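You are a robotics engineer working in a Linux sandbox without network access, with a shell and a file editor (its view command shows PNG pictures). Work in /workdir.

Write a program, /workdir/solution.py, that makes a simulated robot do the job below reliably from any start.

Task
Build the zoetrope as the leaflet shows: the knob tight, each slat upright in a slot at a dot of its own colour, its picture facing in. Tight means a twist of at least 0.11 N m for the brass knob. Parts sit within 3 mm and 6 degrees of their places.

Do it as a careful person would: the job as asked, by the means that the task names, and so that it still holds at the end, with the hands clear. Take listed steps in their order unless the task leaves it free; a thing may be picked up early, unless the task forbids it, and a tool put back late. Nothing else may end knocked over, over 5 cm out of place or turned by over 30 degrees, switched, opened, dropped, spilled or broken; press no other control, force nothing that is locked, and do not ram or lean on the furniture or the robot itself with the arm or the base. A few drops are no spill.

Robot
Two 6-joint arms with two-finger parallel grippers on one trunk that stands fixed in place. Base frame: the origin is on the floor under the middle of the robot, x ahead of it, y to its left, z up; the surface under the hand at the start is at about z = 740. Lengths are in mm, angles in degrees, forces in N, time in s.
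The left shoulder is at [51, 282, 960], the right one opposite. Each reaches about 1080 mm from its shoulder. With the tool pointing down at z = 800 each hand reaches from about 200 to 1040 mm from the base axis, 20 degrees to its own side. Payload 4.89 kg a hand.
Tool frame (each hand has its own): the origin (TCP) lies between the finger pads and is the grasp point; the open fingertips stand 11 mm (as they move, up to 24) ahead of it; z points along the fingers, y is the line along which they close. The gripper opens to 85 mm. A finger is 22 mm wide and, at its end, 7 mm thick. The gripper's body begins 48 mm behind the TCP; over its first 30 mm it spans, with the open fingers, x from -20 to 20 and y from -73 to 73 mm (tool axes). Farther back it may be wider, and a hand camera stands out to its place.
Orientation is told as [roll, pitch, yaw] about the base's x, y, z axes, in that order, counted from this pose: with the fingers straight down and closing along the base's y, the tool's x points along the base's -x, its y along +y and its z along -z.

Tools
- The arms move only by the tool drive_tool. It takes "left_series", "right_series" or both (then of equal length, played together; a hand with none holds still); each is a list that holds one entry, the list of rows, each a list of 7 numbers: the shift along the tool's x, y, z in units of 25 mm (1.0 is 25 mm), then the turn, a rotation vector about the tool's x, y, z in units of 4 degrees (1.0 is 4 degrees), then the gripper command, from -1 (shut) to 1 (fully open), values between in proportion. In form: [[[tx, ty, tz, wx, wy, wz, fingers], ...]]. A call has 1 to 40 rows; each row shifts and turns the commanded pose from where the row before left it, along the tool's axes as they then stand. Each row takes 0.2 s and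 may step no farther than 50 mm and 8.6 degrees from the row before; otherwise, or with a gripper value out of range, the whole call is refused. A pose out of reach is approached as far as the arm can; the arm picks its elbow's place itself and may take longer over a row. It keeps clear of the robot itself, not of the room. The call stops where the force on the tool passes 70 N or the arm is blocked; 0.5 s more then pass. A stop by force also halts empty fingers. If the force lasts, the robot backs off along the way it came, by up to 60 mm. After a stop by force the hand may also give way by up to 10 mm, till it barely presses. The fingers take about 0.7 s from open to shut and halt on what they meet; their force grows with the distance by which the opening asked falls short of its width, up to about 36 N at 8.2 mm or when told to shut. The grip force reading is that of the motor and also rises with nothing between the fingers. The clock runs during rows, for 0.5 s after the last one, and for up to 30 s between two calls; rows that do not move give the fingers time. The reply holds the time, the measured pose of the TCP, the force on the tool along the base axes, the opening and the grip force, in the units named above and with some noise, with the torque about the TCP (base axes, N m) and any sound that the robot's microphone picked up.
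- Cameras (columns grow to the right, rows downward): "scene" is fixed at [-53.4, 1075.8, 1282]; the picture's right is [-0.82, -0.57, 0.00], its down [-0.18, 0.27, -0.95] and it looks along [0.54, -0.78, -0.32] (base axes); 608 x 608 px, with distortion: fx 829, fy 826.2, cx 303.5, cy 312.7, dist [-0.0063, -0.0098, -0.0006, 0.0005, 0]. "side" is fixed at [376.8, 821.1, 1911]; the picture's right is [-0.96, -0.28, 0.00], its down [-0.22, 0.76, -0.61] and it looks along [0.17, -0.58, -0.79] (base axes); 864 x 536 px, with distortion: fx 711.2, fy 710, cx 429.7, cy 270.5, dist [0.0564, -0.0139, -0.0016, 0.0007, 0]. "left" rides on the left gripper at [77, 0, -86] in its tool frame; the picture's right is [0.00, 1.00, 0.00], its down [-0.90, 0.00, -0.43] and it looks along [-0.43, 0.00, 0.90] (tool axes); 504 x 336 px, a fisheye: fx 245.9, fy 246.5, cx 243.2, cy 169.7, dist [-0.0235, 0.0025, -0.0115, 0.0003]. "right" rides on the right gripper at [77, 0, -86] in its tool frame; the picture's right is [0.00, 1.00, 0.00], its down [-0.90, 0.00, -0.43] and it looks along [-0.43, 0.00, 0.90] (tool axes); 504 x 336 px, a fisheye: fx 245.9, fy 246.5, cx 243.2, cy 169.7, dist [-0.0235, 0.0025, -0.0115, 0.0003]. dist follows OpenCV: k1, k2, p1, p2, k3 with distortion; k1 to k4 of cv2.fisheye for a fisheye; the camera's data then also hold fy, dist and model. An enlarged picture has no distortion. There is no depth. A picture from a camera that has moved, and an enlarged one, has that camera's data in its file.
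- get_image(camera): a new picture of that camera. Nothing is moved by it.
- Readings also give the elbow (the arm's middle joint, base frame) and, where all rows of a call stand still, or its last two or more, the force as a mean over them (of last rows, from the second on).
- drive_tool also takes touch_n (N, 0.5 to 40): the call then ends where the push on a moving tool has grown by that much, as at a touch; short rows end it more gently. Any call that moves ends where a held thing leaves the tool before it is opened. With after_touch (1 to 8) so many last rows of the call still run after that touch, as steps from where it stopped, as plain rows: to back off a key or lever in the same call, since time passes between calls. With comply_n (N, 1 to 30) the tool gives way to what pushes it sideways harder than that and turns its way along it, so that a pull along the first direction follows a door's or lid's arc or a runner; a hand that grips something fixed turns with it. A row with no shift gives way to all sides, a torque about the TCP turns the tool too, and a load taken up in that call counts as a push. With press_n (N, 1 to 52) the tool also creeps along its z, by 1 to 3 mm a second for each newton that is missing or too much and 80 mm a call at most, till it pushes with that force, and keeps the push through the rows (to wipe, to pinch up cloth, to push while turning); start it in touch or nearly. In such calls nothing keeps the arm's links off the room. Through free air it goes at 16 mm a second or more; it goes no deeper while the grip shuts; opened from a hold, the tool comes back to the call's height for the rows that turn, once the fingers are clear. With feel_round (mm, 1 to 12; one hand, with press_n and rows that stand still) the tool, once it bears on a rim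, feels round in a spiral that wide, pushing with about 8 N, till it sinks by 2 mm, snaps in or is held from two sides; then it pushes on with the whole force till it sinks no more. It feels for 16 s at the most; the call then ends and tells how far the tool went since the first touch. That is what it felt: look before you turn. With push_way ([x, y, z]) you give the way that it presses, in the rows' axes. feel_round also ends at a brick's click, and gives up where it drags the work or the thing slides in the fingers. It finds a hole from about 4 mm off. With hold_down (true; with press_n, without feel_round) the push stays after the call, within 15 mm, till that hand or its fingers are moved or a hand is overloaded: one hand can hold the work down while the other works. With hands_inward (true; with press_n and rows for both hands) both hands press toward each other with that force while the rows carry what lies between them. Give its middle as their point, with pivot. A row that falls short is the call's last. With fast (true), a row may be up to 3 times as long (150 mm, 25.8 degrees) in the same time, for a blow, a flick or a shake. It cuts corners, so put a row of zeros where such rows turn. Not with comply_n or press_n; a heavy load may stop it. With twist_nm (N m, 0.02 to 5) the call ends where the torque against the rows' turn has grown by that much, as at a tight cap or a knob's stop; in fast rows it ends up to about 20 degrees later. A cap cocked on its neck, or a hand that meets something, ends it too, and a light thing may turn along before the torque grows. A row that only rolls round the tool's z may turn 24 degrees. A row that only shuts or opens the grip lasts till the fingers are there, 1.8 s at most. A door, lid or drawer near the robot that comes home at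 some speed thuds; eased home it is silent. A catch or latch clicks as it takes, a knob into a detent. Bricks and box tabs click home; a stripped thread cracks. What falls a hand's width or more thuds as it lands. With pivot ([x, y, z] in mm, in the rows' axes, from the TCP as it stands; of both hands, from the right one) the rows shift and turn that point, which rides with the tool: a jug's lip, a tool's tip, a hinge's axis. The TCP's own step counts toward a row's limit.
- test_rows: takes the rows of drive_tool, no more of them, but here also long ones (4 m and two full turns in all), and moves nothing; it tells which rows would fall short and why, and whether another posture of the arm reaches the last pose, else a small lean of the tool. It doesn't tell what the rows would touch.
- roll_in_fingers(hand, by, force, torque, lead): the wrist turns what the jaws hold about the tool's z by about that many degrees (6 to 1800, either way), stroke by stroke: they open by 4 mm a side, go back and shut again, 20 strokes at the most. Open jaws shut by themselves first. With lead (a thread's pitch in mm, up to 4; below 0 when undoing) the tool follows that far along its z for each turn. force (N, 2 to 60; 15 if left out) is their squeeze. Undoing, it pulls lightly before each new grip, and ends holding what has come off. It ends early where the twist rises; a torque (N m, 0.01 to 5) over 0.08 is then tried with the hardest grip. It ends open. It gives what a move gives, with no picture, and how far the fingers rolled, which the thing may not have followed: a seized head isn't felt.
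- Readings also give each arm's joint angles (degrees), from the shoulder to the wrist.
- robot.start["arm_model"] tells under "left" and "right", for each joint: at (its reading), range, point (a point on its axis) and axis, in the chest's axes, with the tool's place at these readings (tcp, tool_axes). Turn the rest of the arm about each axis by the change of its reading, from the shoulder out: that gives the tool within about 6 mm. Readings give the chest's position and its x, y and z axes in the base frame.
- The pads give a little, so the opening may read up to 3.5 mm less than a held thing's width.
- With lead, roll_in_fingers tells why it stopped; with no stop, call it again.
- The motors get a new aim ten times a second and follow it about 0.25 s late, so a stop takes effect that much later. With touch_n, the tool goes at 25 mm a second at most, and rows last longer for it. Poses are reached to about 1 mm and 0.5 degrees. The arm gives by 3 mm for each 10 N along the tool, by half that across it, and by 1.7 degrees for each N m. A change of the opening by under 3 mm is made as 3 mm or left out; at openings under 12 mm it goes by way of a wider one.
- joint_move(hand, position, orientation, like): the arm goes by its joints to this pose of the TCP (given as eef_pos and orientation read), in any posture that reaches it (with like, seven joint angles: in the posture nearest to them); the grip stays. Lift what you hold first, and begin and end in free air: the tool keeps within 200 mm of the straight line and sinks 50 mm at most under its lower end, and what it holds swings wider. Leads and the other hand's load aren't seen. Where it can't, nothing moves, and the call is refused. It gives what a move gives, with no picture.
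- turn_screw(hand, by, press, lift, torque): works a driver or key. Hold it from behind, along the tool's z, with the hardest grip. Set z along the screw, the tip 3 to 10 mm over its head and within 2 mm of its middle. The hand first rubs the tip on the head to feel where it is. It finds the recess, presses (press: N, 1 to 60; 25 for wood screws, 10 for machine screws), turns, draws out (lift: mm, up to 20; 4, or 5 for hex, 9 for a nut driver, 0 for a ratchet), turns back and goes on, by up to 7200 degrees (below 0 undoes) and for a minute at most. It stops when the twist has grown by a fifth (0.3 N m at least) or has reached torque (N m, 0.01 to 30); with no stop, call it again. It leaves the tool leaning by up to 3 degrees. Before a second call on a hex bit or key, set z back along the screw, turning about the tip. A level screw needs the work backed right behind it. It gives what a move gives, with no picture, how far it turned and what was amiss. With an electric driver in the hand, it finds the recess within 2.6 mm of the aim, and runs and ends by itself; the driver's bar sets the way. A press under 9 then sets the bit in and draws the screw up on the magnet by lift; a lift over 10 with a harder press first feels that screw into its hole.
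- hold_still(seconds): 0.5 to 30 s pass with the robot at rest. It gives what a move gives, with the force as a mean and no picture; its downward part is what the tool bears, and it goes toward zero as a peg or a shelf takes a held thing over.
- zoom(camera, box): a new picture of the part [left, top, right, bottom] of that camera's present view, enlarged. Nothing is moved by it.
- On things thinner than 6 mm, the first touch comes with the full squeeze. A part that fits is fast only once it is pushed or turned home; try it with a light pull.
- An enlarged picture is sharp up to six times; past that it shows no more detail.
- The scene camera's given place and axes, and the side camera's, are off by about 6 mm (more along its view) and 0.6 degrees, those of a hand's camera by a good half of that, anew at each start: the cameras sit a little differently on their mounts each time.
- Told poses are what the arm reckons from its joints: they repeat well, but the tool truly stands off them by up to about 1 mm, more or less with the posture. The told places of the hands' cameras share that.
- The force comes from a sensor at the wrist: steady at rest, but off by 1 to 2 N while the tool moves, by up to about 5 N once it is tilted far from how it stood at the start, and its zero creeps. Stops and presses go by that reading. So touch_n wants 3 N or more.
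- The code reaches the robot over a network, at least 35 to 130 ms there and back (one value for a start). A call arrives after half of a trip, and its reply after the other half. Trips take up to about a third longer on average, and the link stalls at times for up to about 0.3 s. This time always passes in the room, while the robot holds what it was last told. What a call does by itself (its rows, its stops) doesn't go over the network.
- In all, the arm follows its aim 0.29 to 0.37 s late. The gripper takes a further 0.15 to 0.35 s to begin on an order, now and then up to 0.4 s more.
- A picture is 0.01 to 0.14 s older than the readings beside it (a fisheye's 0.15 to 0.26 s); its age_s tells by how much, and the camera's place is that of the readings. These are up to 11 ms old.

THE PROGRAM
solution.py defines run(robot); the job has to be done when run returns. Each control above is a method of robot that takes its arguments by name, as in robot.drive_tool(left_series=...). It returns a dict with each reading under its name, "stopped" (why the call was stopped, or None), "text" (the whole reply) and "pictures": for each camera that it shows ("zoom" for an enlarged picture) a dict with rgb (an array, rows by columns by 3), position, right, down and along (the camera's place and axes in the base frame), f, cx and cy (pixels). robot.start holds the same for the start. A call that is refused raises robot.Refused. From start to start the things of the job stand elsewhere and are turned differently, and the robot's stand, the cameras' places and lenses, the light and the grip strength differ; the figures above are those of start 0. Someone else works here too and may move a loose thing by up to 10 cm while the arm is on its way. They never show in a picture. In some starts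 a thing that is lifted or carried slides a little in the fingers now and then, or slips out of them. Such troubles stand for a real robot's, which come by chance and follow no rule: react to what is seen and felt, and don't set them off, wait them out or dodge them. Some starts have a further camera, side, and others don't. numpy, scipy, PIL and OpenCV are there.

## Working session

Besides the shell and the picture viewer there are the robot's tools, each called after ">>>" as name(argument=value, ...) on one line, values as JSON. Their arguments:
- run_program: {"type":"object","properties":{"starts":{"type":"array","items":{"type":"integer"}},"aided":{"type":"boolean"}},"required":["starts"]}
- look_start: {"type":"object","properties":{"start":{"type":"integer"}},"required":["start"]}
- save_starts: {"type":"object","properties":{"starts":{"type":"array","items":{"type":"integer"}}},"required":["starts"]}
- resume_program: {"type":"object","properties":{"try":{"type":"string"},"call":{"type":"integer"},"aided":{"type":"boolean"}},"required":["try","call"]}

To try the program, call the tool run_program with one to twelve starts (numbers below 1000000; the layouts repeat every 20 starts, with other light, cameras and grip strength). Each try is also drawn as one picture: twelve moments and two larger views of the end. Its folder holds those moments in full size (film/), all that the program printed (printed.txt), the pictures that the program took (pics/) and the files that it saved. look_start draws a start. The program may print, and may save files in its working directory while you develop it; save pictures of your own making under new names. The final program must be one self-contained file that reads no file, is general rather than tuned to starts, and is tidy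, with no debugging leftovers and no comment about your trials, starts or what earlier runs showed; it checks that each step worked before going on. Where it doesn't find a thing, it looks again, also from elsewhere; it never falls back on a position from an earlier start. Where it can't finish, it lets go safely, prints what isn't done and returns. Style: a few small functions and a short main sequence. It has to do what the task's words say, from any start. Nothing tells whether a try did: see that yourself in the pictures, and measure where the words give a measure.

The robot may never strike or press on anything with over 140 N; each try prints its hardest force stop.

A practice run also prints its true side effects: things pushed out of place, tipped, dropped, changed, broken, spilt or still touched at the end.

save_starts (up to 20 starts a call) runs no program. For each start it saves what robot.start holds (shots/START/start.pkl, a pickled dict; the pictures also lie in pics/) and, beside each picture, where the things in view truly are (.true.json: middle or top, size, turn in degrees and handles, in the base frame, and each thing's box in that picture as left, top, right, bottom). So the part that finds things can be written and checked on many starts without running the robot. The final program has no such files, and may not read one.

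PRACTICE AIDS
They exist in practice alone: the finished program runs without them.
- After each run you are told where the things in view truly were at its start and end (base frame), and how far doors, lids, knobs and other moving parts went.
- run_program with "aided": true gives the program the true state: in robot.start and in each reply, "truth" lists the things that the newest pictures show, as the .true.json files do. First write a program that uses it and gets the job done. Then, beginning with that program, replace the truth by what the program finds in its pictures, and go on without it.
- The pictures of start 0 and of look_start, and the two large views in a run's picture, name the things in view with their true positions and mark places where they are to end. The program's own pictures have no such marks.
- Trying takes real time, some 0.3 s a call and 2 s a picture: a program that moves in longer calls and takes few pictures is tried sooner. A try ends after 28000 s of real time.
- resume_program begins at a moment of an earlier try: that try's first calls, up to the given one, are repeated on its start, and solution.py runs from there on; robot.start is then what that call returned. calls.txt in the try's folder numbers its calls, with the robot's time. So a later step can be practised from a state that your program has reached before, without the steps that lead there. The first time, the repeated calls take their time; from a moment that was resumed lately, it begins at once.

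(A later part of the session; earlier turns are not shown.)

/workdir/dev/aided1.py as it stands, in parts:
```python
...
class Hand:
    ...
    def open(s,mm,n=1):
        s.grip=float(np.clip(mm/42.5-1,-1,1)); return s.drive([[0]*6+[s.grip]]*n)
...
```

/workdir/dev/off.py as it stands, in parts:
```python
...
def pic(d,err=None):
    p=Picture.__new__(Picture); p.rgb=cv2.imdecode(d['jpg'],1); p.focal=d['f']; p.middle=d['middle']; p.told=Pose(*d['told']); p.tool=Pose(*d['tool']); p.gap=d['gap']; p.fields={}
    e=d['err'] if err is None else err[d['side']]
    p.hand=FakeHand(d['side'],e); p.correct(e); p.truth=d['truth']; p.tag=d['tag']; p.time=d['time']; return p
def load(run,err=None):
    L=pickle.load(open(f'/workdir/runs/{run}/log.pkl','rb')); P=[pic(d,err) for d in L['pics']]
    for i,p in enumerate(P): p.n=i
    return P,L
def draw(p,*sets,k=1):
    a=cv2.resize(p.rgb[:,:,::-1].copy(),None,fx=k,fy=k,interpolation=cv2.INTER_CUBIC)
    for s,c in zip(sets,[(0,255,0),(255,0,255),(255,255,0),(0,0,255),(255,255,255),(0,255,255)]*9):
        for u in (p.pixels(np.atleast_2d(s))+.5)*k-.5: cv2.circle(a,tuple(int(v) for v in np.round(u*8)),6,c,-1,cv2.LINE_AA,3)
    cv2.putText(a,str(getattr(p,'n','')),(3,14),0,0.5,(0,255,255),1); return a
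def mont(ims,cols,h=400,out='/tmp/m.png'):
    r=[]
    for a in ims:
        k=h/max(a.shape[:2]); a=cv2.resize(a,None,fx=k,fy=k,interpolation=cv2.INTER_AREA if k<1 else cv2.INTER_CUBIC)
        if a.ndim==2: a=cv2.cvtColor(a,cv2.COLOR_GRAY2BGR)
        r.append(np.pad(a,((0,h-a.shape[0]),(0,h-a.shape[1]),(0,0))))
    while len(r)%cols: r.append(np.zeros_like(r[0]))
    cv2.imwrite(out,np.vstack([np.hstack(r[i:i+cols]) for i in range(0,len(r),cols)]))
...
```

```bash
cd /workdir; cat dev/off.py; cat dev/dbg.py; cat dev/t_inject.py; cat dev/verdict.py
```

```text
import sys,pickle; sys.path.insert(0,'/workdir/dev')
import numpy as np,cv2
import lib; from lib import *
np.set_printoptions(precision=2,suppress=True,linewidth=160)
class FakeHand:
    def __init__(s,side,err): s.side=side; s.camera_error=err
def pic(d,err=None):
    p=Picture.__new__(Picture); p.rgb=cv2.imdecode(d['jpg'],1); p.focal=d['f']; p.middle=d['middle']; p.told=Pose(*d['told']); p.tool=Pose(*d['tool']); p.gap=d['gap']; p.fields={}
    e=d['err'] if err is None else err[d['side']]
    p.hand=FakeHand(d['side'],e); p.correct(e); p.truth=d['truth']; p.tag=d['tag']; p.time=d['time']; return p
def load(run,err=None):
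    L=pickle.load(open(f'/workdir/runs/{run}/log.pkl','rb')); P=[pic(d,err) for d in L['pics']]
    for i,p in enumerate(P): p.n=i
    return P,L
def draw(p,*sets,k=1):
    a=cv2.resize(p.rgb[:,:,::-1].copy(),None,fx=k,fy=k,interpolation=cv2.INTER_CUBIC)
    for s,c in zip(sets,[(0,255,0),(255,0,255),(255,255,0),(0,0,255),(255,255,255),(0,255,255)]*9):
        for u in (p.pixels(np.atleast_2d(s))+.5)*k-.5: cv2.circle(a,tuple(int(v) for v in np.round(u*8)),6,c,-1,cv2.LINE_AA,3)
    cv2.putText(a,str(getattr(p,'n','')),(3,14),0,0.5,(0,255,255),1); return a
def mont(ims,cols,h=400,out='/tmp/m.png'):
    r=[]
    for a in ims:
        k=h/max(a.shape[:2]); a=cv2.resize(a,None,fx=k,fy=k,interpolation=cv2.INTER_AREA if k<1 else cv2.INTER_CUBIC)
        if a.ndim==2: a=cv2.cvtColor(a,cv2.COLOR_GRAY2BGR)
        r.append(np.pad(a,((0,h-a.shape[0]),(0,h-a.shape[1]),(0,0))))
    while len(r)%cols: r.append(np.zeros_like(r[0]))
    cv2.imwrite(out,np.vstack([np.hstack(r[i:i+cols]) for i in range(0,len(r),cols)]))
def circ(c,r,n=36): return np.array(c)+r*spokes(np.arange(n)*360/n)

def outl(p,kind,pose,n=60): return np.concatenate([pose(outline(p,pose,pts,max(n//len(kind.patches),10))[0]) for pts,_ in kind.patches])
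import pickle as _pickle, sys as _sys, json as _json
_LOG=open('debug.txt','w'); _PICS=[]; _TRUTH=[None]; _TIME=[0]
def dbg(*a):
    _LOG.write('%.1f '%_TIME[0]+' '.join(str(np.round(x,2)) if isinstance(x,(np.ndarray,float)) else str(x) for x in a)+'\n'); _LOG.flush()
_CALL=['']
def note_call(h,rows,o): _CALL[0]='%d rows %s'%(len(rows),o or '')
def note_reply(h,r):
    _TIME[0]=r['time']
    if r.get('truth'): _TRUTH[0]=r['truth']
    if not r.get('pictures'):
        dbg('   .',h.side[0],_CALL[0],r[h.side+'_eef_pos'],r[h.side+'_orientation'],'gap',h.gap,'F',r[h.side+'_force'],'T',r[h.side+'_wrist_torque'],(h.stopped or '')[:110], '|'.join(l for l in r['text'].split('\n') if not l.startswith(('left','right','chest','time','stopped')))[:300])
    _CALL[0]=''
def keep(p):
    f=_sys._getframe(2); names=[]
    while f and len(names)<5: names.append(f.f_code.co_name); f=f.f_back
    p.n=len(_PICS)
    _PICS.append(dict(tag='<'.join(names),side=p.hand.side,jpg=cv2.imencode('.png',p.rgb)[1],f=p.focal,middle=p.middle,told=(p.told.place,p.told.axes),tool=(p.tool.place,p.tool.axes),gap=p.gap,err=np.array(p.hand.camera_error),truth=_TRUTH[0],time=_TIME[0]))
    dbg('   pic',p.n,_PICS[-1]['tag']); return p
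def dump(**k): _pickle.dump(dict(pics=_PICS,**k),open('log.pkl','wb'))
def note_truth(r):
    if r.get('truth'): _TRUTH[0]=r['truth']
def note_fit(pictures,kind,pose,edges):
    for p,e in zip(pictures,edges): _PICS[p.n].setdefault('fits',[]).append((kind.name,pose.place,pose.axes,e.quality(pose)))
_AIDED=[None]
def _truth(hand,name,near):
    if not hand.robot.start.get('truth'): return None
    T=[t for t in hand.robot.get_image(camera=hand.side)['truth'] if name in t['name']]
    t=min(T,key=lambda t:np.linalg.norm(np.array(t['centre'])-near),default=None)
    return t
def note_held(hand,tag):
    p=hand.held; m=p.kind.middle(hand.pose@p.pose); t=_truth(hand,(p.colour+" "+p.kind.name.split()[-1]).strip(),m)
    if t: dbg('HELD',tag,t['name'],'off',hand.pose.inverse()(t['centre'])-p.kind.middle(p.pose),'tilt',t['tilt'],'gap',hand.gap)
def note_placed(hand,part,slot):
    t=_truth(hand,part.colour+' slat',SLAT.middle(slot))
    if t: dbg('PLACED',t['name'],'off',slot.inverse()(t['centre'])-[0,0,39],'tilt',t['tilt'])
# dev only: lets go of slats on purpose during the carry, to exercise the recovery
_drive=Hand.drive; _INJ=dict(rng=None,n=0,last=-9,count=0)
P_SLAT,P_FALLEN,MOST=0.27,0.08,3
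def _inject(self,rows,**o):
    I=_INJ
    if I['rng'] is None: I['rng']=np.random.default_rng(int(abs(self.robot.start['pictures']['left']['position'][0]*1000+self.robot.start['pictures']['left']['f']*977))+1)
    if self.held is not None and not o and _sys._getframe(2).f_code.co_name=='travel':
        f=_sys._getframe(3); p=0
        if f.f_code.co_name=='insert_slat':
            I['count']+=1
            if I['n']<MOST and I['count']>I['last']+2: p=P_SLAT
        elif self.held.fallen: p=P_FALLEN
        if I['rng'].random()<p:
            k=max(1,int((len(rows)-2)*I['rng'].uniform(0.3,1.05))); I['n']+=1; I['last']=I['count']
            _drive(self,rows[:k])
            w=self.gap; dbg('INJECT drop',self.held,self.pose.place,'filled',len(f.f_locals['bench'].filled) if 'bench' in f.f_locals else '')
            self.robot.drive_tool(**{self.side+'_series':[[[0.0]*6+[min((w+8)/42.5-1,1)]]]})
            return _drive(self,self.rest(5))
    return _drive(self,rows,**o)
Hand.drive=_inject
def fill_slots(bench):
    for index in list(range(12))*2:
        try: insist(bench,insert_slat,index)
        except Trouble as trouble: return ['gave up at slot %d'%index]
    return [] if len(bench.filled)==12 else ['missing']
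# judges runs from the last truth in their logs (aided runs only)
import sys,glob,re
for r in sorted(glob.glob('/workdir/runs/%s*'%sys.argv[1])):
    t=open(r+'/debug.txt').read().split('\n'); print(r.split('/')[-1],t[-2].split()[0])
    last=None
    for l in t:
        if re.search('INJECT|TROUBLE|DOUBT|right way|fallen slat merit',l):
            l=re.sub(r'\s+',' ',l).replace('TROUBLE ','').replace('insert_slat ','').replace('the ','')[:90]; key=l.split(' ',1)[1]
            if key!=last: print('   ',l)
            last=key
```

```bash
cd /workdir/runs/023_start64; grep '   pic' debug.txt | awk '$1>680 && $1<1030' | cut -c1-100 | tail -30; cat printed.txt | head -20; awk '$1>696 && $1<731' debug.txt | cut -c1-220; tail -3 debug.txt | cut -c1-200
```

```text
683.5    pic 73 look<view<find_spindle<bring_to_spindle<set_knob
687.4    pic 74 look<view<view_of<confirm<examine
691.3    pic 75 look<view<view_of<measure<examine
696.4    pic 76 look<view<view_of<measure<examine
740.5    pic 77 photograph<look_round<known<bring_to_spindle<set_knob
742.9    pic 78 photograph<look_round<known<bring_to_spindle<set_knob
745.2    pic 79 photograph<look_round<known<bring_to_spindle<set_knob
748.0    pic 80 photograph<look_round<known<bring_to_spindle<set_knob
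750.3    pic 81 photograph<look_round<known<bring_to_spindle<set_knob
752.7    pic 82 photograph<look_round<known<bring_to_spindle<set_knob
761.1    pic 83 photograph<look_round<known<bring_to_spindle<set_knob
763.5    pic 84 photograph<look_round<known<bring_to_spindle<set_knob
765.8    pic 85 photograph<look_round<known<bring_to_spindle<set_knob
768.6    pic 86 photograph<look_round<known<bring_to_spindle<set_knob
771.0    pic 87 photograph<look_round<known<bring_to_spindle<set_knob
773.3    pic 88 photograph<look_round<known<bring_to_spindle<set_knob
787.7    pic 89 look<view<find_spindle<bring_to_spindle<set_knob
791.4    pic 90 look<view<view_of<confirm<examine
795.3    pic 91 look<view<view_of<measure<examine
800.4    pic 92 look<view<view_of<measure<examine
1012.0    pic 93 look<view<find_spindle<bring_to_spindle<set_knob
1015.7    pic 94 look<view<view_of<confirm<examine
1019.7    pic 95 look<view<view_of<measure<examine
1024.7    pic 96 look<view<view_of<measure<examine
Checking whether it fell on to the spindle: the collar slipped out of the fingers
Checking whether it fell on to the spindle: the knob slipped out of the fingers
Checking whether it fell on to the spindle: the knob slipped out of the fingers
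Checking whether it fell on to the spindle: the knob slipped out of the fingers
Not done: the knob is not on the spindle, so the later steps were left out
696.4    . l 1 rows  [507.1, 98.7, 925.3] [-0.1, 0.0, -45.0] gap 13.3 F [-1.0, 0.7, 1.0] T [-0.1, -0.16, 0.0]  
696.4    pic 76 look<view<view_of<measure<examine
696.4 measure knob [539.09  66.63 759.13] tilt 0.0 0.93
696.4 take knob merit 6.5 of 22
696.4 grasp [539.09  66.63 774.34] yaw -28.9 lean 0.0 width 29.0
699.2    . l 8 rows  [539.7, 67.2, 908.9] [-0.1, 0.0, -28.9] gap 13.3 F [-0.7, 0.4, 0.3] T [-0.07, -0.11, 0.0]  
700.9    . l 1 rows  [539.6, 67.2, 909.0] [-0.1, 0.0, -28.9] gap 42.0 F [-0.6, 0.6, 0.8] T [-0.09, -0.09, 0.0]  
701.8    . l 1 rows  [539.6, 67.2, 909.0] [-0.1, 0.0, -28.9] gap 42.0 F [-0.7, 0.6, 0.5] T [-0.1, -0.1, 0.01]  
706.9    . l 22 rows {'touch_n': 5.0} [539.5, 67.9, 799.1] [-0.1, 0.0, -28.9] gap 42.0 F [-1.0, 0.1, 0.4] T [-0.02, -0.15, -0.01]  
709.4    . l 9 rows {'touch_n': 5.0} [539.6, 67.1, 773.9] [-0.1, 0.0, -28.9] gap 42.0 F [-1.1, 0.3, 0.8] T [-0.05, -0.16, -0.01]  
711.5    . l 1 rows  [539.6, 67.1, 773.9] [-0.1, 0.0, -28.9] gap 28.7 F [-0.9, 0.5, 1.0] T [-0.06, -0.14, 0.0]  
712.4    . l 1 rows  [539.6, 67.1, 773.9] [-0.1, 0.0, -28.9] gap 28.7 F [-0.7, 0.4, 0.9] T [-0.05, -0.11, 0.0]  
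714.4    . l 6 rows  [539.9, 67.3, 791.6] [-0.1, 0.0, -28.9] gap 28.7 F [-1.1, 0.5, -0.2] T [-0.09, -0.15, -0.02]  
715.8    . l 7 rows  [539.8, 67.3, 939.2] [-0.1, -0.1, -28.9] gap 0.0 F [-0.6, 0.8, 0.2] T [-0.12, -0.08, -0.02] stopped in row 5 (left hand): the held thing left the tool; the commanded pose is now the measured one 
717.3    . l 1 rows  [539.8, 67.3, 939.4] [-0.1, 0.0, -28.9] gap 42.3 F [-0.3, 0.7, 0.5] T [-0.1, -0.04, -0.02]  
718.2    . l 1 rows  [539.8, 67.3, 939.4] [-0.1, 0.0, -28.9] gap 42.3 F [-0.2, 0.7, 0.3] T [-0.11, -0.03, -0.02]  
720.1    . l 6 rows  [539.9, 67.3, 969.3] [-0.1, 0.0, -28.9] gap 42.3 F [-0.7, 0.4, 0.0] T [-0.07, -0.11, -0.01]  
722.8    . l 10 rows  [590.6, -110.7, 903.3] [-0.1, 0.0, -34.6] gap 42.3 F [-1.1, 0.4, 0.4] T [-0.06, -0.16, 0.0]  
725.0    . l 1 rows  [590.6, -110.6, 903.4] [-0.1, 0.0, -34.6] gap 0.0 F [-1.0, 0.6, 0.6] T [-0.09, -0.15, 0.01]  
725.9    . l 1 rows  [590.6, -110.6, 903.4] [-0.1, 0.0, -34.6] gap 0.0 F [-1.2, 0.4, 0.6] T [-0.06, -0.18, 0.01]  
728.6    . l 10 rows {'touch_n': 5.0} [590.6, -110.5, 877.2] [-0.1, -0.1, -34.6] gap 0.0 F [-1.9, 0.7, 4.7] T [0.01, -0.14, 0.0]  
728.6 felt top -5.01 False
730.3    . l 5 rows  [590.6, -110.5, 895.5] [-0.1, 0.0, -34.6] gap 0.0 F [-0.8, 0.6, -0.1] T [-0.1, -0.11, -0.01]  
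730.3 TROUBLE set_knob the knob is not on the spindle
2540.1    . l 5 rows  [590.7, -110.8, 894.7] [-0.2, -0.1, -34.9] gap 0.0 F [-1.4, 0.5, 0.1] T [-0.13, -0.23, 0.03]  
2540.1 TROUBLE set_knob the knob is not on the spindle
2544.8    . l 20 rows  [398.0, 524.1, 1082.2] [0.1, -0.2, 0.0] gap 0.0 F [-0.8, 0.0, 0.2] T [-0.06, -0.14, 0.04]  
```

```bash
cd /workdir/dev; cat > /tmp/a.py <<'E'
from off import *
P,L=load('023_start64')
mont([draw(P[i]) for i in (74,75,76,90,91,92)],3,420)
E
cp /tmp/a.py a_tmp.py; python a_tmp.py
```

```text
(no output)
```

View /tmp/m.png

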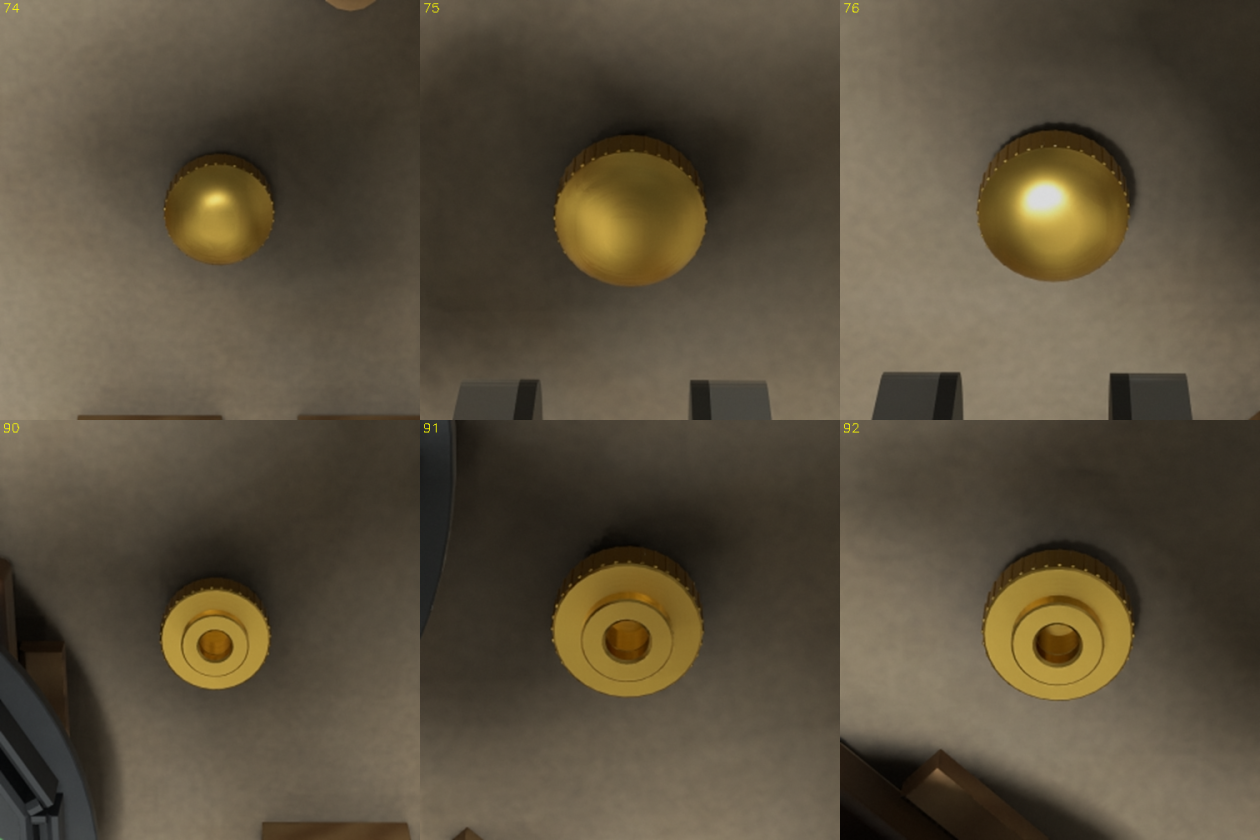

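```bash
cd /workdir; cat dev/slips.py; python dev/slips.py 2>&1 | cut -c1-170 | tail -80
```

```text
# natural slips: time since grip, height, outcome
import sys,glob,re
for r in sorted(sum((glob.glob('/workdir/runs/%s*'%a) for a in sys.argv[1:]),[])):
    try: t=open(r+'/debug.txt').read().split('\n')
    except: continue
    grip=None; inj=False; n=0; out=[]
    for i,l in enumerate(t):
        if 'HELD gripped' in l: grip=float(l.split()[0]); what=l.split('gripped')[1].split('off')[0]; inj=False; n+=1; gap=l.split()[-1]; p0=[x for x in t[:i] if '   . ' in x][-1]
        if 'INJECT' in l: inj=True
        if 'left the tool' in l and not inj and grip:
            P=lambda s:[float(x) for x in re.search(r'\[([-\d., ]+)\]',s).group(1).split(',')]
            a,b=P(p0),P(l)
            out.append('   %6.0f %s gap %s  +%.1fs  up %.0f aside %.0f'%(grip,what,gap,float(l.split()[0])-grip,b[2]-a[2],((b[0]-a[0])**2+(b[1]-a[1])**2)**.5))
    print(r.split('/')[-1],n,'grips'); 
    if out: print('\n'.join(out))
```

```bash
cd /workdir; for s in 68 73 77; do python dev/verdict.py 023_start$s; cat runs/023_start$s/printed.txt | tail -3; done
```

```text
023_start68 2694.2
    573.4 set_knob fingers missed knob
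    592.4 set_knob knob is not where it was seen
    1100.6 INJECT drop green slat [661.7 33.8 974.5] filled 3
    1149.2 green slat slipped out of fingers
    1201.0 green fallen slat is not where it was seen
    1227.8 green slat is not where it was seen
    1464.9 INJECT drop red slat [564.7 -41.5 974.7] filled 6
    1512.9 red slat slipped out of fingers
    1555.3 red slat is not where it was seen
    1571.3 take red fallen slat merit 4.1 of 33
    1639.2 right way round 0.37253636 0.087363824 73.5 76.5
    1639.2 take red fallen slat merit 1.4 of 2
    1823.3 INJECT drop yellow slat [606.9 72.4 974.5] filled 8
    1871.2 yellow slat slipped out of fingers
    1935.9 yellow slat is not where it was seen
    1950.6 take yellow fallen slat merit 4.5 of 35
    2024.3 right way round 0.36161017 0.10809341 69.5 220.5
    2024.3 take yellow fallen slat merit 1.4 of 2
    2084.6 right hand did not get to [586. 45. 871.]
    2120.8 yellow slat is not where it was seen
    2144.2 yellow fallen slat is not where it was seen
    2230.7 take yellow fallen slat merit -4.2 of 3
    2298.7 right way round 0.31349507 0.08816376 74.0 68.5
    2298.7 take yellow fallen slat merit 1.4 of 2
    2497.1 left hand has no way to take green fallen slat
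While putting a part back: the right hand did not get to [485.  64. 975.]
Not done: gave up at slot 9
023_start73 2412.7
    880.0 red slat slipped out of fingers
    923.0 take red fallen slat merit -0.6 of 12
    995.3 right way round 0.060932476 0.5381421 81.5 79.0
    995.3 take red fallen slat merit 1.3 of 2
    1069.4 red fallen slat slipped out of fingers
    1100.6 red slat is not where it was seen
    1229.3 INJECT drop orange slat [624.5 113.7 974.4] filled 1
    1277.7 orange slat slipped out of fingers
    1330.0 orange slat is not where it was seen
    1521.8 INJECT drop green slat [650.5 14.1 973.7] filled 3
    1571.0 green slat slipped out of fingers
    1598.8 green slat is not where it was seen
    1776.4 left hand has no way to take purple slat
    1902.1 INJECT drop red slat [ 587.1 -138.3 975.1] filled 5
    1951.8 red slat slipped out of fingers
    2052.9 orange slat is not where it was seen
    2184.3 orange fallen slat is not where it was seen
    2369.9 orange slat is not where it was seen
    2386.3 orange fallen slat is not where it was seen
Not done: gave up at slot 7
023_start77 2227.6
    890.0 INJECT drop orange slat [666.7 205.9 973.8] filled 1
    938.2 orange slat slipped out of fingers
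    1003.1 orange slat is not where it was seen
    1489.5 INJECT drop yellow slat [708.8 -37. 973.3] filled 8
    1539.2 yellow slat slipped out of fingers
    1583.7 yellow fallen slat is not where it was seen
    1742.7 INJECT drop blue slat [666.4 24.9 973.3] filled 10
    1791.2 blue slat slipped out of fingers
    1841.5 blue fallen slat is not where it was seen
    1873.6 blue slat is not where it was seen
    1897.2 blue fallen slat is not where it was seen
Not done: gave up at slot 10
```

```bash
cd /workdir; for r in runs/01[6-9]* runs/02*; do n=$(cat $r/printed.txt 2>/dev/null | grep -o 'the [a-z]* slipped' | sort | uniq -c | tr '\n' ' '); echo "$(basename $r) $n"; done | awk 'NF>1'; ls -d runs/01[6-9]* runs/02* | wc -l;  python dev/slips.py 020 021 022 023 | cut -c1-120
```

```text
019_start29       1 the washer slipped 
019_start36       1 the bearing slipped 
019_start38       1 the knob slipped 
020_start41       1 the collar slipped 
021_start24       1 the disc slipped 
022_start24       1 the knob slipped 
022_start49       1 the bearing slipped 
023_start64       1 the collar slipped       3 the knob slipped 
023_start66       1 the bearing slipped 
46
020_start41 1 grips
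      197  brass collar  gap 19.2  +23.2s  up 39 aside 155
020_start42 19 grips
     1415  blue slat  gap 2.8  +3.6s  up 167 aside 1
020_start43 17 grips
020_start45 17 grips
     1220  orange slat  gap 2.7  +9.3s  up 168 aside 191
020_start46 18 grips
     1337  green slat  gap 2.8  +3.3s  up 169 aside 0
020_start47 19 grips
      861  red slat  gap 2.8  +3.8s  up 164 aside 0
     1548  orange slat  gap 2.8  +3.8s  up 165 aside 0
020_start48 17 grips
020_start50 17 grips
020_start51 18 grips
     1020  blue slat  gap 2.6  +3.6s  up 165 aside 0
020_start53 17 grips
020_start55 0 grips
020_start59 17 grips
021_start24 20 grips
      436  black drum disc  gap 42.4  +3.3s  up 184 aside 0
     1159  green slat  gap 2.9  +5.3s  up 167 aside 94
021_start25 18 grips
022_start24 29 grips
     2637  purple slat  gap 34.1  +3.6s  up 200 aside 1
     3166  purple slat  gap 34.1  +3.3s  up 158 aside 1
022_start25 29 grips
022_start32 23 grips
022_start49 27 grips
      904  red slat  gap 2.8  +3.7s  up 169 aside 1
     1232  blue slat  gap 2.8  +3.6s  up 166 aside 0
     1801  blue slat  gap 78.0  +6.4s  up 212 aside 129
022_start56 33 grips
     4251  yellow slat  gap 34.0  +8.8s  up 222 aside 77
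     4536  orange slat  gap 12.0  +1.7s  up 19 aside 2
022_start60 27 grips
022_start62 17 grips
022_start67 17 grips
023_start61 29 grips
023_start63 26 grips
     1977  purple slat  gap 2.9  +7.2s  up 168 aside 176
023_start64 6 grips
      306  brass collar  gap 19.6  +3.2s  up 164 aside 1
      651  thick nylon washer  gap 23.1  +65.0s  up 161 aside 168
      651  thick nylon washer  gap 23.1  +611.5s  up 15 aside 222
      651  thick nylon washer  gap 23.1  +1874.5s  up 144 aside 223
023_start65 14 grips
023_start66 29 grips
      444  ball bearing  gap 28.8  +3.4s  up 195 aside 1
023_start68 27 grips
023_start69 14 grips
023_start70 22 grips
      872  orange slat  gap 2.8  +3.4s  up 166 aside 0
023_start72 22 grips
023_start73 19 grips
      828  red slat  gap 2.8  +7.1s  up 168 aside 183
     1014  red slat  gap 33.9  +9.0s  up 221 aside 58
023_start74 24 grips
     2230  blue slat  gap 34.0  +9.5s  up 135 aside 130
     2348  blue slat  gap 34.0  +3.5s  up 201 aside 1
023_start77 18 grips
```

```bash
cd /workdir; for s in 61 65 69 70 68; do echo == $s; grep 'pic' runs/023_start$s/debug.txt | tail -4 | cut -c1-80;  grep -v '   \. \|   pic' runs/023_start$s/debug.txt | grep 'measure\|spindle left' | tail -400 | awk '/spindle/{s=$0} /measure/{m=$0} END{print s; print m}'; done
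```

```text
== 61
2575.0    pic 220 look<view<view_of<measure<examine
2579.6    pic 221 look<view<view_of<confirm<examine
2584.0    pic 222 look<view<view_of<measure<examine
2589.2    pic 223 look<view<view_of<measure<examine
555.8 spindle left [689.79 -11.06 852.92] 1.0
2589.2 measure purple fallen slat [575.83 -40.65 754.74] tilt 84.96 0.93
== 65
1798.7    pic 171 look<view<view_of<measure<examine
1803.4    pic 172 look<view<view_of<confirm<examine
1807.9    pic 173 look<view<view_of<measure<examine
1812.8    pic 174 look<view<view_of<measure<examine
566.6 spindle left [790.07 -10.21 853.43] 1.0
1812.8 measure red fallen slat [866.64  77.68 766.75] tilt 89.74 0.79
== 69
1515.2    pic 140 look<view<view_of<measure<examine
1520.0    pic 141 look<view<view_of<confirm<examine
1524.2    pic 142 look<view<view_of<measure<examine
1528.9    pic 143 look<view<view_of<measure<examine
545.9 spindle left [591.06 -58.99 852.79] 1.0
1528.9 measure purple fallen slat [557.06 -81.81 809.62] tilt 94.82 0.8
== 70
2439.6    pic 244 look<view<view_of<measure<examine
2443.9    pic 245 look<view<view_of<confirm<examine
2448.0    pic 246 look<view<view_of<measure<examine
2452.9    pic 247 look<view<view_of<measure<examine
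528.5 spindle left [741.63 -59.34 853.09] 1.0
2452.9 measure green fallen slat [850.16 -11.2  751.17] tilt 90.55 0.65
== 68
2676.5    pic 260 look<view<view_of<measure<examine
2680.7    pic 261 look<view<view_of<confirm<examine
2684.8    pic 262 look<view<view_of<measure<examine
2689.5    pic 263 look<view<view_of<measure<examine
651.5 spindle left [641.15 -10.82 853.36] 1.0
2689.5 measure green fallen slat [621.2   30.71 804.1 ] tilt 89.92 0.88
```

```bash
cd /workdir/dev; cat > a_tmp.py <<'E'
from off import *
ims=[]
for s,idx in ((61,(221,223)),(65,(172,174)),(69,(141,143)),(70,(245,247)),(68,(261,263))):
    L=pickle.load(open(f'/workdir/runs/023_start{s}/log.pkl','rb'))
    for i in idx:
        p=pic(L['pics'][i]); p.n='%d/%d'%(s,i); ims.append(draw(p))
    del L
mont(ims,4,380)
E
python a_tmp.py
```

```text
(no output)
```

View /tmp/m.png

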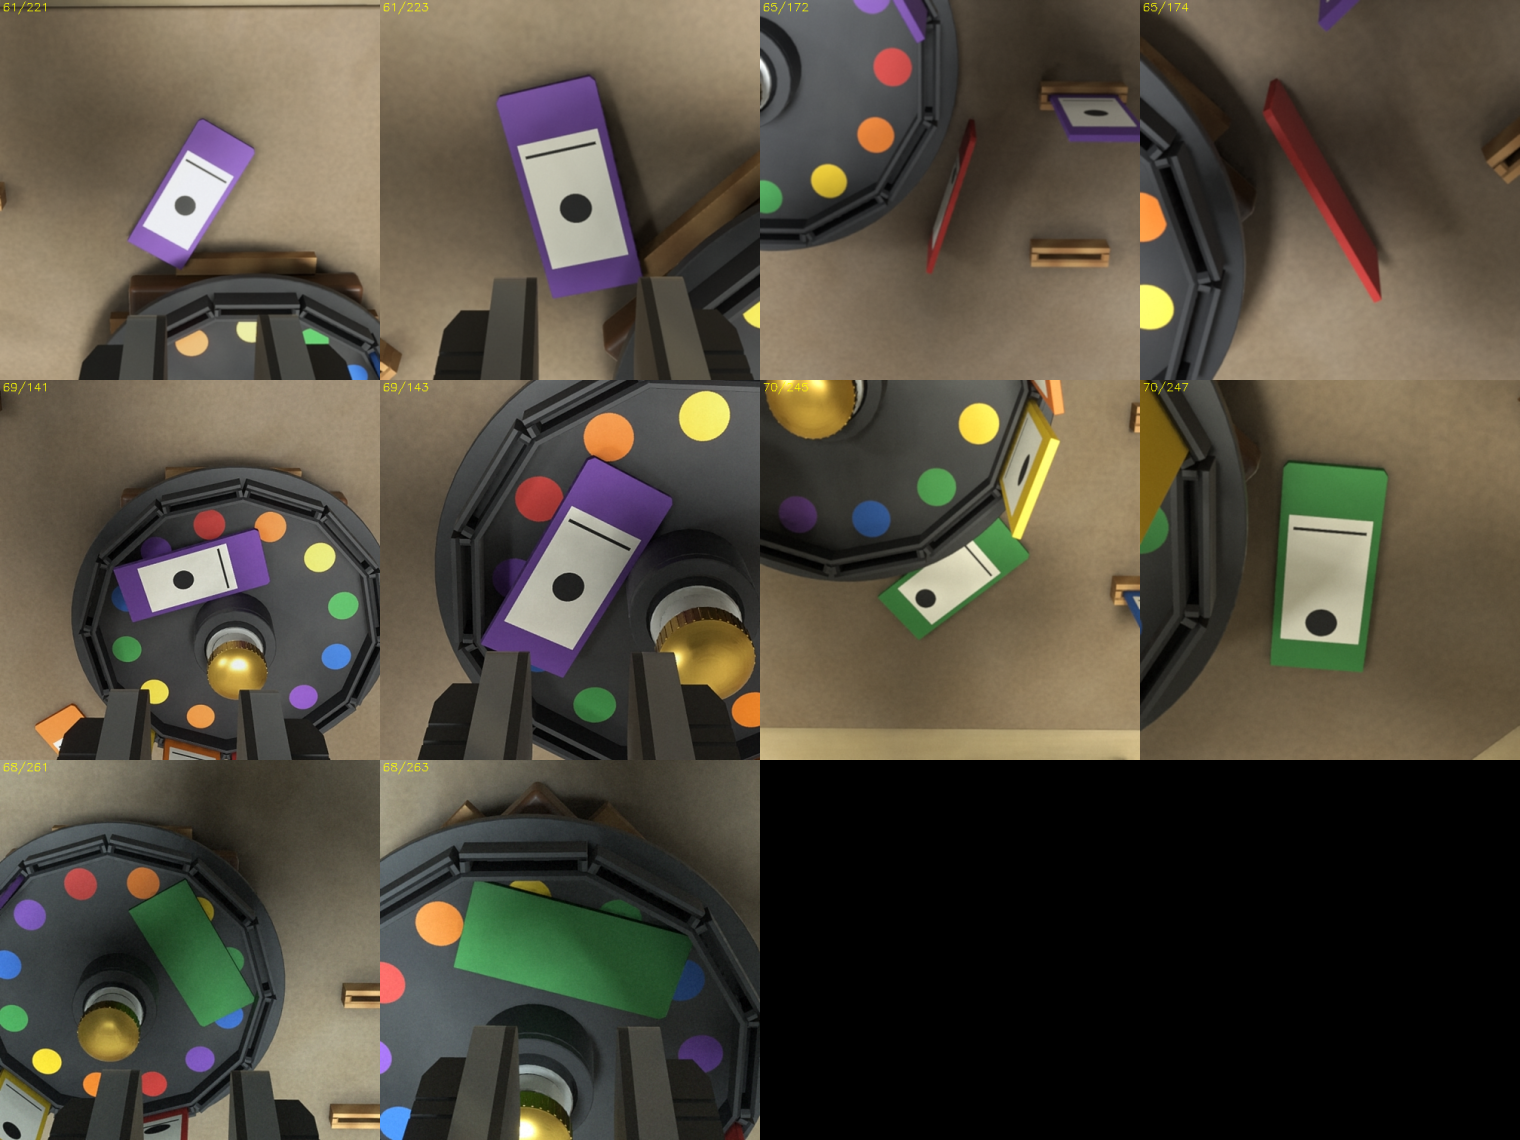

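```bash
cd /workdir; grep -v '   \. \|   pic' runs/023_start61/debug.txt | cut -c1-130 | awk '/INJECT/{n++} n>=3' | head -70
```

```text
2051.9 INJECT drop purple slat [693.2  72.7 975. ] filled 11
2101.9 survey 
     purple slat [742. 149. 749.] 0
2101.9 strays 
     purple fallen slat [729. 135. 759.] 45 
     purple fallen slat [684. 124. 807.] 68 
     purple fallen slat [717.  75. 759.] 45
2101.9 TROUBLE insert_slat the purple slat slipped out of the fingers
2126.2 disc left [689.46 -11.92 797.16] -0.76 1.0
2126.2 filled [0, 1, 2, 3, 4, 5, 6, 7, 8, 9, 10]
2131.1 confirm purple slat [706.48  82.69 841.49] 0.67 purple
2139.0 measure purple slat [702.56  68.01 888.21] tilt 0.44 0.05
2143.4 measure purple slat [723.67 132.59 767.48] tilt 1.98 0.09
2143.4 measure purple slat [717.95  75.49 823.78] tilt 5.67 0.34
2143.4 TROUBLE insert_slat the purple slat is not where it was seen
2148.7 disc left [689.41 -11.48 797.13] -0.77 1.0
2148.7 filled [0, 1, 2, 3, 4, 5, 6, 7, 8, 9, 10]
2152.7 confirm purple slat [730.12 140.82 792.47] 0.57 purple
2157.0 confirm purple slat [724.53 123.5  786.41] 0.38 dull
2162.4 confirm purple slat [728.84 157.71 788.66] 0.32 purple
2162.4 TROUBLE insert_slat the purple slat is not where it was seen
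2165.6 confirm purple fallen slat [729.81 135.73 759.04] 0.98 purple
2175.5 measure purple fallen slat [729.53 135.83 759.79] tilt 99.07 0.97
2175.5 take purple fallen slat merit -3.2 of 8
2175.5 grasp [714.99 115.81 777.61] yaw -128.53 lean 20.0 width 33.88
2194.2 HELD gripped purple slat off [ 1.06 -0.93 -0.61] tilt 99 gap 33.6
2198.2 HELD lifted purple slat off [ 0.66 -0.92 -0.25] tilt 99 gap 33.6
2229.1 disc right [690.35 -10.69 797.24] -0.66 1.0
2229.1 filled [0, 1, 2, 3, 4, 5, 6, 7, 8, 9, 10]
2238.4 confirm purple fallen slat [533.51  64.46 749.51] 0.98 purple
2248.2 measure purple fallen slat [533.06  64.91 750.36] tilt 90.45 0.98
2252.8 right way round 0.54852414 0.1211669 92.5 235.0
2252.8 take purple fallen slat merit 1.4 of 2
2252.8 grasp [542.48  84.78 767.62] yaw -115.37 lean 0.0 width 34.0
2270.7 HELD gripped purple slat off [ 0.49 -0.25  0.36] tilt 90 gap 34.0
2274.9 HELD lifted purple slat off [ 0.22 -0.12 -0.24] tilt 90 gap 34.0
2279.0 INJECT drop purple fallen slat [555.4  13.1 994.6] filled 11
2330.0 survey 
     purple slat [579. -18. 749.] 0
2330.0 strays 
     purple fallen slat [572. -31. 759.] 22
2330.0 TROUBLE insert_slat the purple fallen slat slipped out of the fingers
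2342.4 confirm purple fallen slat [578.12 -33.65 755.39] 0.95 purple
2352.1 measure purple fallen slat [578.19 -33.62 755.37] tilt 85.28 0.96
2352.1 take purple fallen slat merit -5.7 of 1
2352.1 grasp [546.33  -8.24 767.86] yaw -38.35 lean 20.0 width 34.11
2375.0 take yellow slat merit 6.3 of 2
2375.0 grasp [612.36  -9.79 859.92] yaw 89.34 lean 0.0 width 3.0
2390.2 HELD gripped yellow slat off [ 0.21 -0.33  0.92] tilt 1 gap 2.7
2394.0 HELD lifted yellow slat off [-0.48  0.07  0.21] tilt 1 gap 2.7
2410.5 TROUBLE insert_slat the fingers missed the purple fallen slat
2415.6 confirm purple fallen slat [575.54 -40.95 755.74] 0.95 purple
2425.1 measure purple fallen slat [575.98 -40.56 754.84] tilt 94.79 0.96
2425.1 take orange slat merit 6.0 of 2
2425.1 grasp [622.35 -48.9  859.92] yaw -60.66 lean 0.0 width 3.0
2436.6 HELD gripped orange slat off [ 0.96  0.47 -0.09] tilt 1 gap 2.7
2440.5 HELD lifted orange slat off [ 0.84  0.29 -0.29] tilt 1 gap 2.7
2456.3 TROUBLE insert_slat the right hand has no way to take the purple fallen slat
2461.4 confirm purple fallen slat [575.73 -40.83 755.77] 0.96 purple
2471.1 measure purple fallen slat [575.74 -40.75 755.19] tilt 94.79 0.96
2471.1 take red slat merit 6.6 of 2
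2471.1 grasp [650.57 -77.78 859.92] yaw -30.66 lean 0.0 width 3.0
2482.9 HELD gripped red slat off [ 0.89 -0.15 -0.08] tilt 1 gap 2.7
2486.8 HELD lifted red slat off [ 0.86 -0.02 -0.58] tilt 1 gap 2.7
2503.1 TROUBLE insert_slat the right hand has no way to take the purple fallen slat
2508.2 confirm purple fallen slat [575.86 -40.78 756.02] 0.95 purple
2517.9 measure purple fallen slat [576.07 -40.44 754.94] tilt 94.74 0.95
2522.9 take green slat merit 6.0 of 2
2522.9 grasp [623.26  29.09 859.92] yaw 59.34 lean 0.0 width 3.0
2536.6 HELD gripped green slat off [-0.3  -0.03  0.91] tilt 0 gap 2.7
```

```bash
cd /workdir; cat dev/mock.py; cat dev/build.py
```

```text
# kinematic stand-in for the robot: checks row limits and runs the handling logic with perfect sight
import pickle,sys; sys.path.insert(0,'/workdir/dev')
import numpy as np, lib
from lib import *
for n in ('note_reply','note_call','note_held','note_placed','note_truth'): setattr(lib,n,lambda *a:None)
class Robot:
    class Refused(Exception): pass
    def __init__(s):
        s.start=pickle.load(open('/workdir/shots/0/start.pkl','rb')); s.p={}; s.gap={'left':85,'right':85}; s.width=3; s.worst=[1e9,0,0]
        for h in s.gap:
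            r,p,y=s.start[h+'_orientation']; s.p[h]=Pose(np.array(s.start[h+'_eef_pos']),tool(y,p,r))
    def drive_tool(s,**k):
        h='left' if 'left_series' in k else 'right'; hand=getattr(s.bench,h); s.p[h]=hand.aim if not hasattr(s,'mid') else s.p[h]
        for i,r in enumerate(k[h+'_series'][0]):
            r=np.array(r)
            if np.linalg.norm(r[:3])*25>50 or np.linalg.norm(r[3:6])*4>8.6: raise s.Refused('row %d'%i)
            s.p[h]=s.p[h].nudged([*(r[:3]*25),*(r[3:6]*4)]); g=(r[6]+1)*42.5; s.gap[h]=g if g>1 else s.width
            s.worst=[min(s.worst[0],hand.stretch(s.p[h])),max(s.worst[1],hand.stretch(s.p[h])),max(s.worst[2],abs(hand.wrist(s.p[h])))]
        if len(k[h+'_series'][0])==40: s.mid=1
        elif hasattr(s,'mid'): del s.mid
        y,p,r=Rotation.from_matrix(s.p[h].axes@POINTING_DOWN).as_euler('ZYX',degrees=True)
        return {h+'_eef_pos':s.p[h].place,h+'_orientation':[r,p,y],h+'_finger_gap':s.gap[h],h+'_force':[0,0,0],h+'_wrist_torque':[0,0,0],'stopped':None}
def scene(sp,filled,yaw=10):
    R=Robot(); b=R.bench=Bench(R); b.spindle=np.array([*sp,853.]); b.loose={k:0 for k in KIT}
    b.fixtures=[upright([*sp,749])(BASE.body)]; d=upright([*sp,797],yaw)
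    b.slots=[d@upright(SLOT_RING*spokes(30.*i)+SLOT_FLOOR*Z,30.*i+180) for i in range(12)]; b.filled=set(filled)
    return R,b
_bg=lib.best_grasp
def bg(bench,hand,part,suits):
    g=_bg(bench,hand,part,suits); hand.robot.width=g[2]; return g
lib.best_grasp=bg
lib.examine=lambda bench,hand,part:(bench.forget(part),bench.note(part))
lib.look_at_disc=lambda bench,hand:None
lib.view_of=lambda *a:None
lib.spot=lambda pics,kind,g,r:(1,g[0])
lib.right_way_round=lambda pic,kind,pose:pose.axes*[[1,1,1],[1,-1,-1],[-1,1,-1],[-1,-1,1]][np.random.randint(4)]
if __name__=='__main__':
    import warnings; warnings.simplefilter('ignore')
    log=[]; lib.dbg=lambda *a: log.append(' '.join(map(str,a))[:60]) if a[0] in('TROUBLE','take') else None
    for sp in ((590,-60),(640,40),(740,-110),(790,40)):
      for name,filled,mid,axes in (('across ring',range(11),58*spokes(340)+[0,0,64],facing([340],77)[0]),('across ring 6',[0,1,2,3,4,6,7,8,9,10],58*spokes(160)+[0,0,64],facing([160],77)[0]),('inside',range(11),41*spokes(100)+[0,0,54],facing([10],90)[0]),('mat',range(11),[60,190,1.5],facing([33],90)[0]),('edge',range(11),[0,-190,17],facing([33],90,90)[0]),('standing',range(11),[-115,-10,39],facing([5])[0])):
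        R,b=scene(sp,filled); K=FALLEN_SLATS['purple']; b.parts=[Part(K,K.posed(b.on_axis(0)+mid,axes),'purple')]; del log[:]
        try: insist(b,insert_slat,11); res='ok'
        except Trouble as t: res='FAIL '+str(t)
        print(sp,name,res,'filled',len(b.filled),'stretch %.0f-%.0f wrist %.0f'%tuple(R.worst),[l.split('merit')[-1][:10] if 'merit' in l else 'T' for l in log])
import sys,glob
final='--final' in sys.argv
extra=[a for a in sys.argv[1:] if not a.startswith('--')]
src=''
for f in sorted(glob.glob('/workdir/dev/src/*.py')): src+=open(f).read().rstrip('\n')+'\n\n\n'
src=src.rstrip('\n')+'\n'
if final: src=''.join(l for l in src.splitlines(True) if not l.rstrip().endswith('#dbg'))
else:
    open('/workdir/dev/lib.py','w').write(src+'\ndef dbg(*a): pass\ndef note_fit(*a): pass\n')
    src+='\n'+open('/workdir/dev/dbg.py').read()
    for f in extra: src+='\n'+open(f).read()
open('/workdir/solution.py','w').write(src)
```

```bash
cd /workdir; for s in 70 65; do echo "=== $s"; grep -v '   \. \|   pic' runs/023_start$s/debug.txt | cut -c1-110 | tac | awk '{print} /INJECT/{exit}' | tac | grep -v 'confirm\|HELD\|disc \|filled \[' | head -42; done
```

```text
=== 70
2277.7 INJECT drop green slat [794.8  20.8 975.2] filled 9
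2324.9 survey 
     blue slat [856.  97. 749.] 0 
     purple slat [ 626. -344.  749.] 0 
     green slat [827.  13. 749.] 0
2324.9 strays 
     green fallen slat [847.  -9. 759.] 45 
     green fallen slat [805.  35. 807.] 45
2324.9 TROUBLE insert_slat the green slat slipped out of the fingers
2347.1 measure green fallen slat [850.31 -11.11 751.07] tilt 90.58 0.66
2347.1 TROUBLE insert_slat the right hand has no way to take the green fallen slat
2360.3 measure green fallen slat [850.37 -11.05 750.67] tilt 90.77 0.66
2360.3 TROUBLE insert_slat the right hand has no way to take the green fallen slat
2373.5 measure green fallen slat [850.33 -11.15 751.25] tilt 90.67 0.66
2373.5 TROUBLE insert_slat the right hand has no way to take the green fallen slat
2386.7 measure green fallen slat [850.42 -11.27 750.9 ] tilt 90.78 0.67
2386.7 TROUBLE insert_slat the right hand has no way to take the green fallen slat
2399.9 measure green fallen slat [850.01 -11.11 751.6 ] tilt 90.72 0.66
2399.9 TROUBLE insert_slat the right hand has no way to take the green fallen slat
2413.2 measure green fallen slat [850.24 -11.08 751.44] tilt 90.63 0.66
2413.2 TROUBLE insert_slat the right hand has no way to take the green fallen slat
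2426.3 measure green fallen slat [850.11 -11.14 751.42] tilt 90.76 0.66
2426.3 TROUBLE insert_slat the right hand has no way to take the green fallen slat
2439.6 measure green fallen slat [850.22 -11.25 750.81] tilt 90.58 0.67
2439.6 TROUBLE insert_slat the right hand has no way to take the green fallen slat
2452.9 measure green fallen slat [850.16 -11.2  751.17] tilt 90.55 0.65
2452.9 TROUBLE insert_slat the right hand has no way to take the green fallen slat
=== 65
1586.1 INJECT drop red slat [812.2  93.6 975.8] filled 6
1637.1 survey 
     blue slat [639. -20. 749.] 0 
     green slat [816. 212. 749.] 0 
     yellow slat [904. 277. 749.] 0 
     purple slat [817. 145. 749.] 0 
     red slat [864.  77. 749.] 0
1637.1 strays 
     red fallen slat [869.  73. 759.] 90 
     red fallen slat [766. -68. 807.] 45
1637.1 TROUBLE insert_slat the red slat slipped out of the fingers
1667.2 measure red fallen slat [866.7   77.6  766.41] tilt 89.7 0.79
1667.2 TROUBLE insert_slat the left hand has no way to take the red fallen slat
1681.8 measure red fallen slat [866.48  77.64 766.47] tilt 89.74 0.79
1681.8 TROUBLE insert_slat the left hand has no way to take the red fallen slat
1711.7 measure red fallen slat [866.53  77.86 766.4 ] tilt 89.79 0.76
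1711.7 TROUBLE insert_slat the left hand has no way to take the red fallen slat
1726.7 measure red fallen slat [866.37  77.91 766.89] tilt 89.78 0.79
1726.7 TROUBLE insert_slat the left hand has no way to take the red fallen slat
1741.0 measure red fallen slat [866.41  77.79 766.82] tilt 89.75 0.79
1741.0 TROUBLE insert_slat the left hand has no way to take the red fallen slat
1755.0 measure red fallen slat [866.88  77.63 766.24] tilt 89.76 0.79
1755.0 TROUBLE insert_slat the left hand has no way to take the red fallen slat
1784.5 measure red fallen slat [866.5   77.82 766.67] tilt 89.78 0.77
1784.5 TROUBLE insert_slat the left hand has no way to take the red fallen slat
1798.7 measure red fallen slat [866.65  77.91 766.45] tilt 89.78 0.79
1798.7 TROUBLE insert_slat the left hand has no way to take the red fallen slat
1812.8 measure red fallen slat [866.64  77.68 766.75] tilt 89.74 0.79
1812.8 TROUBLE insert_slat the left hand has no way to take the red fallen slat
```

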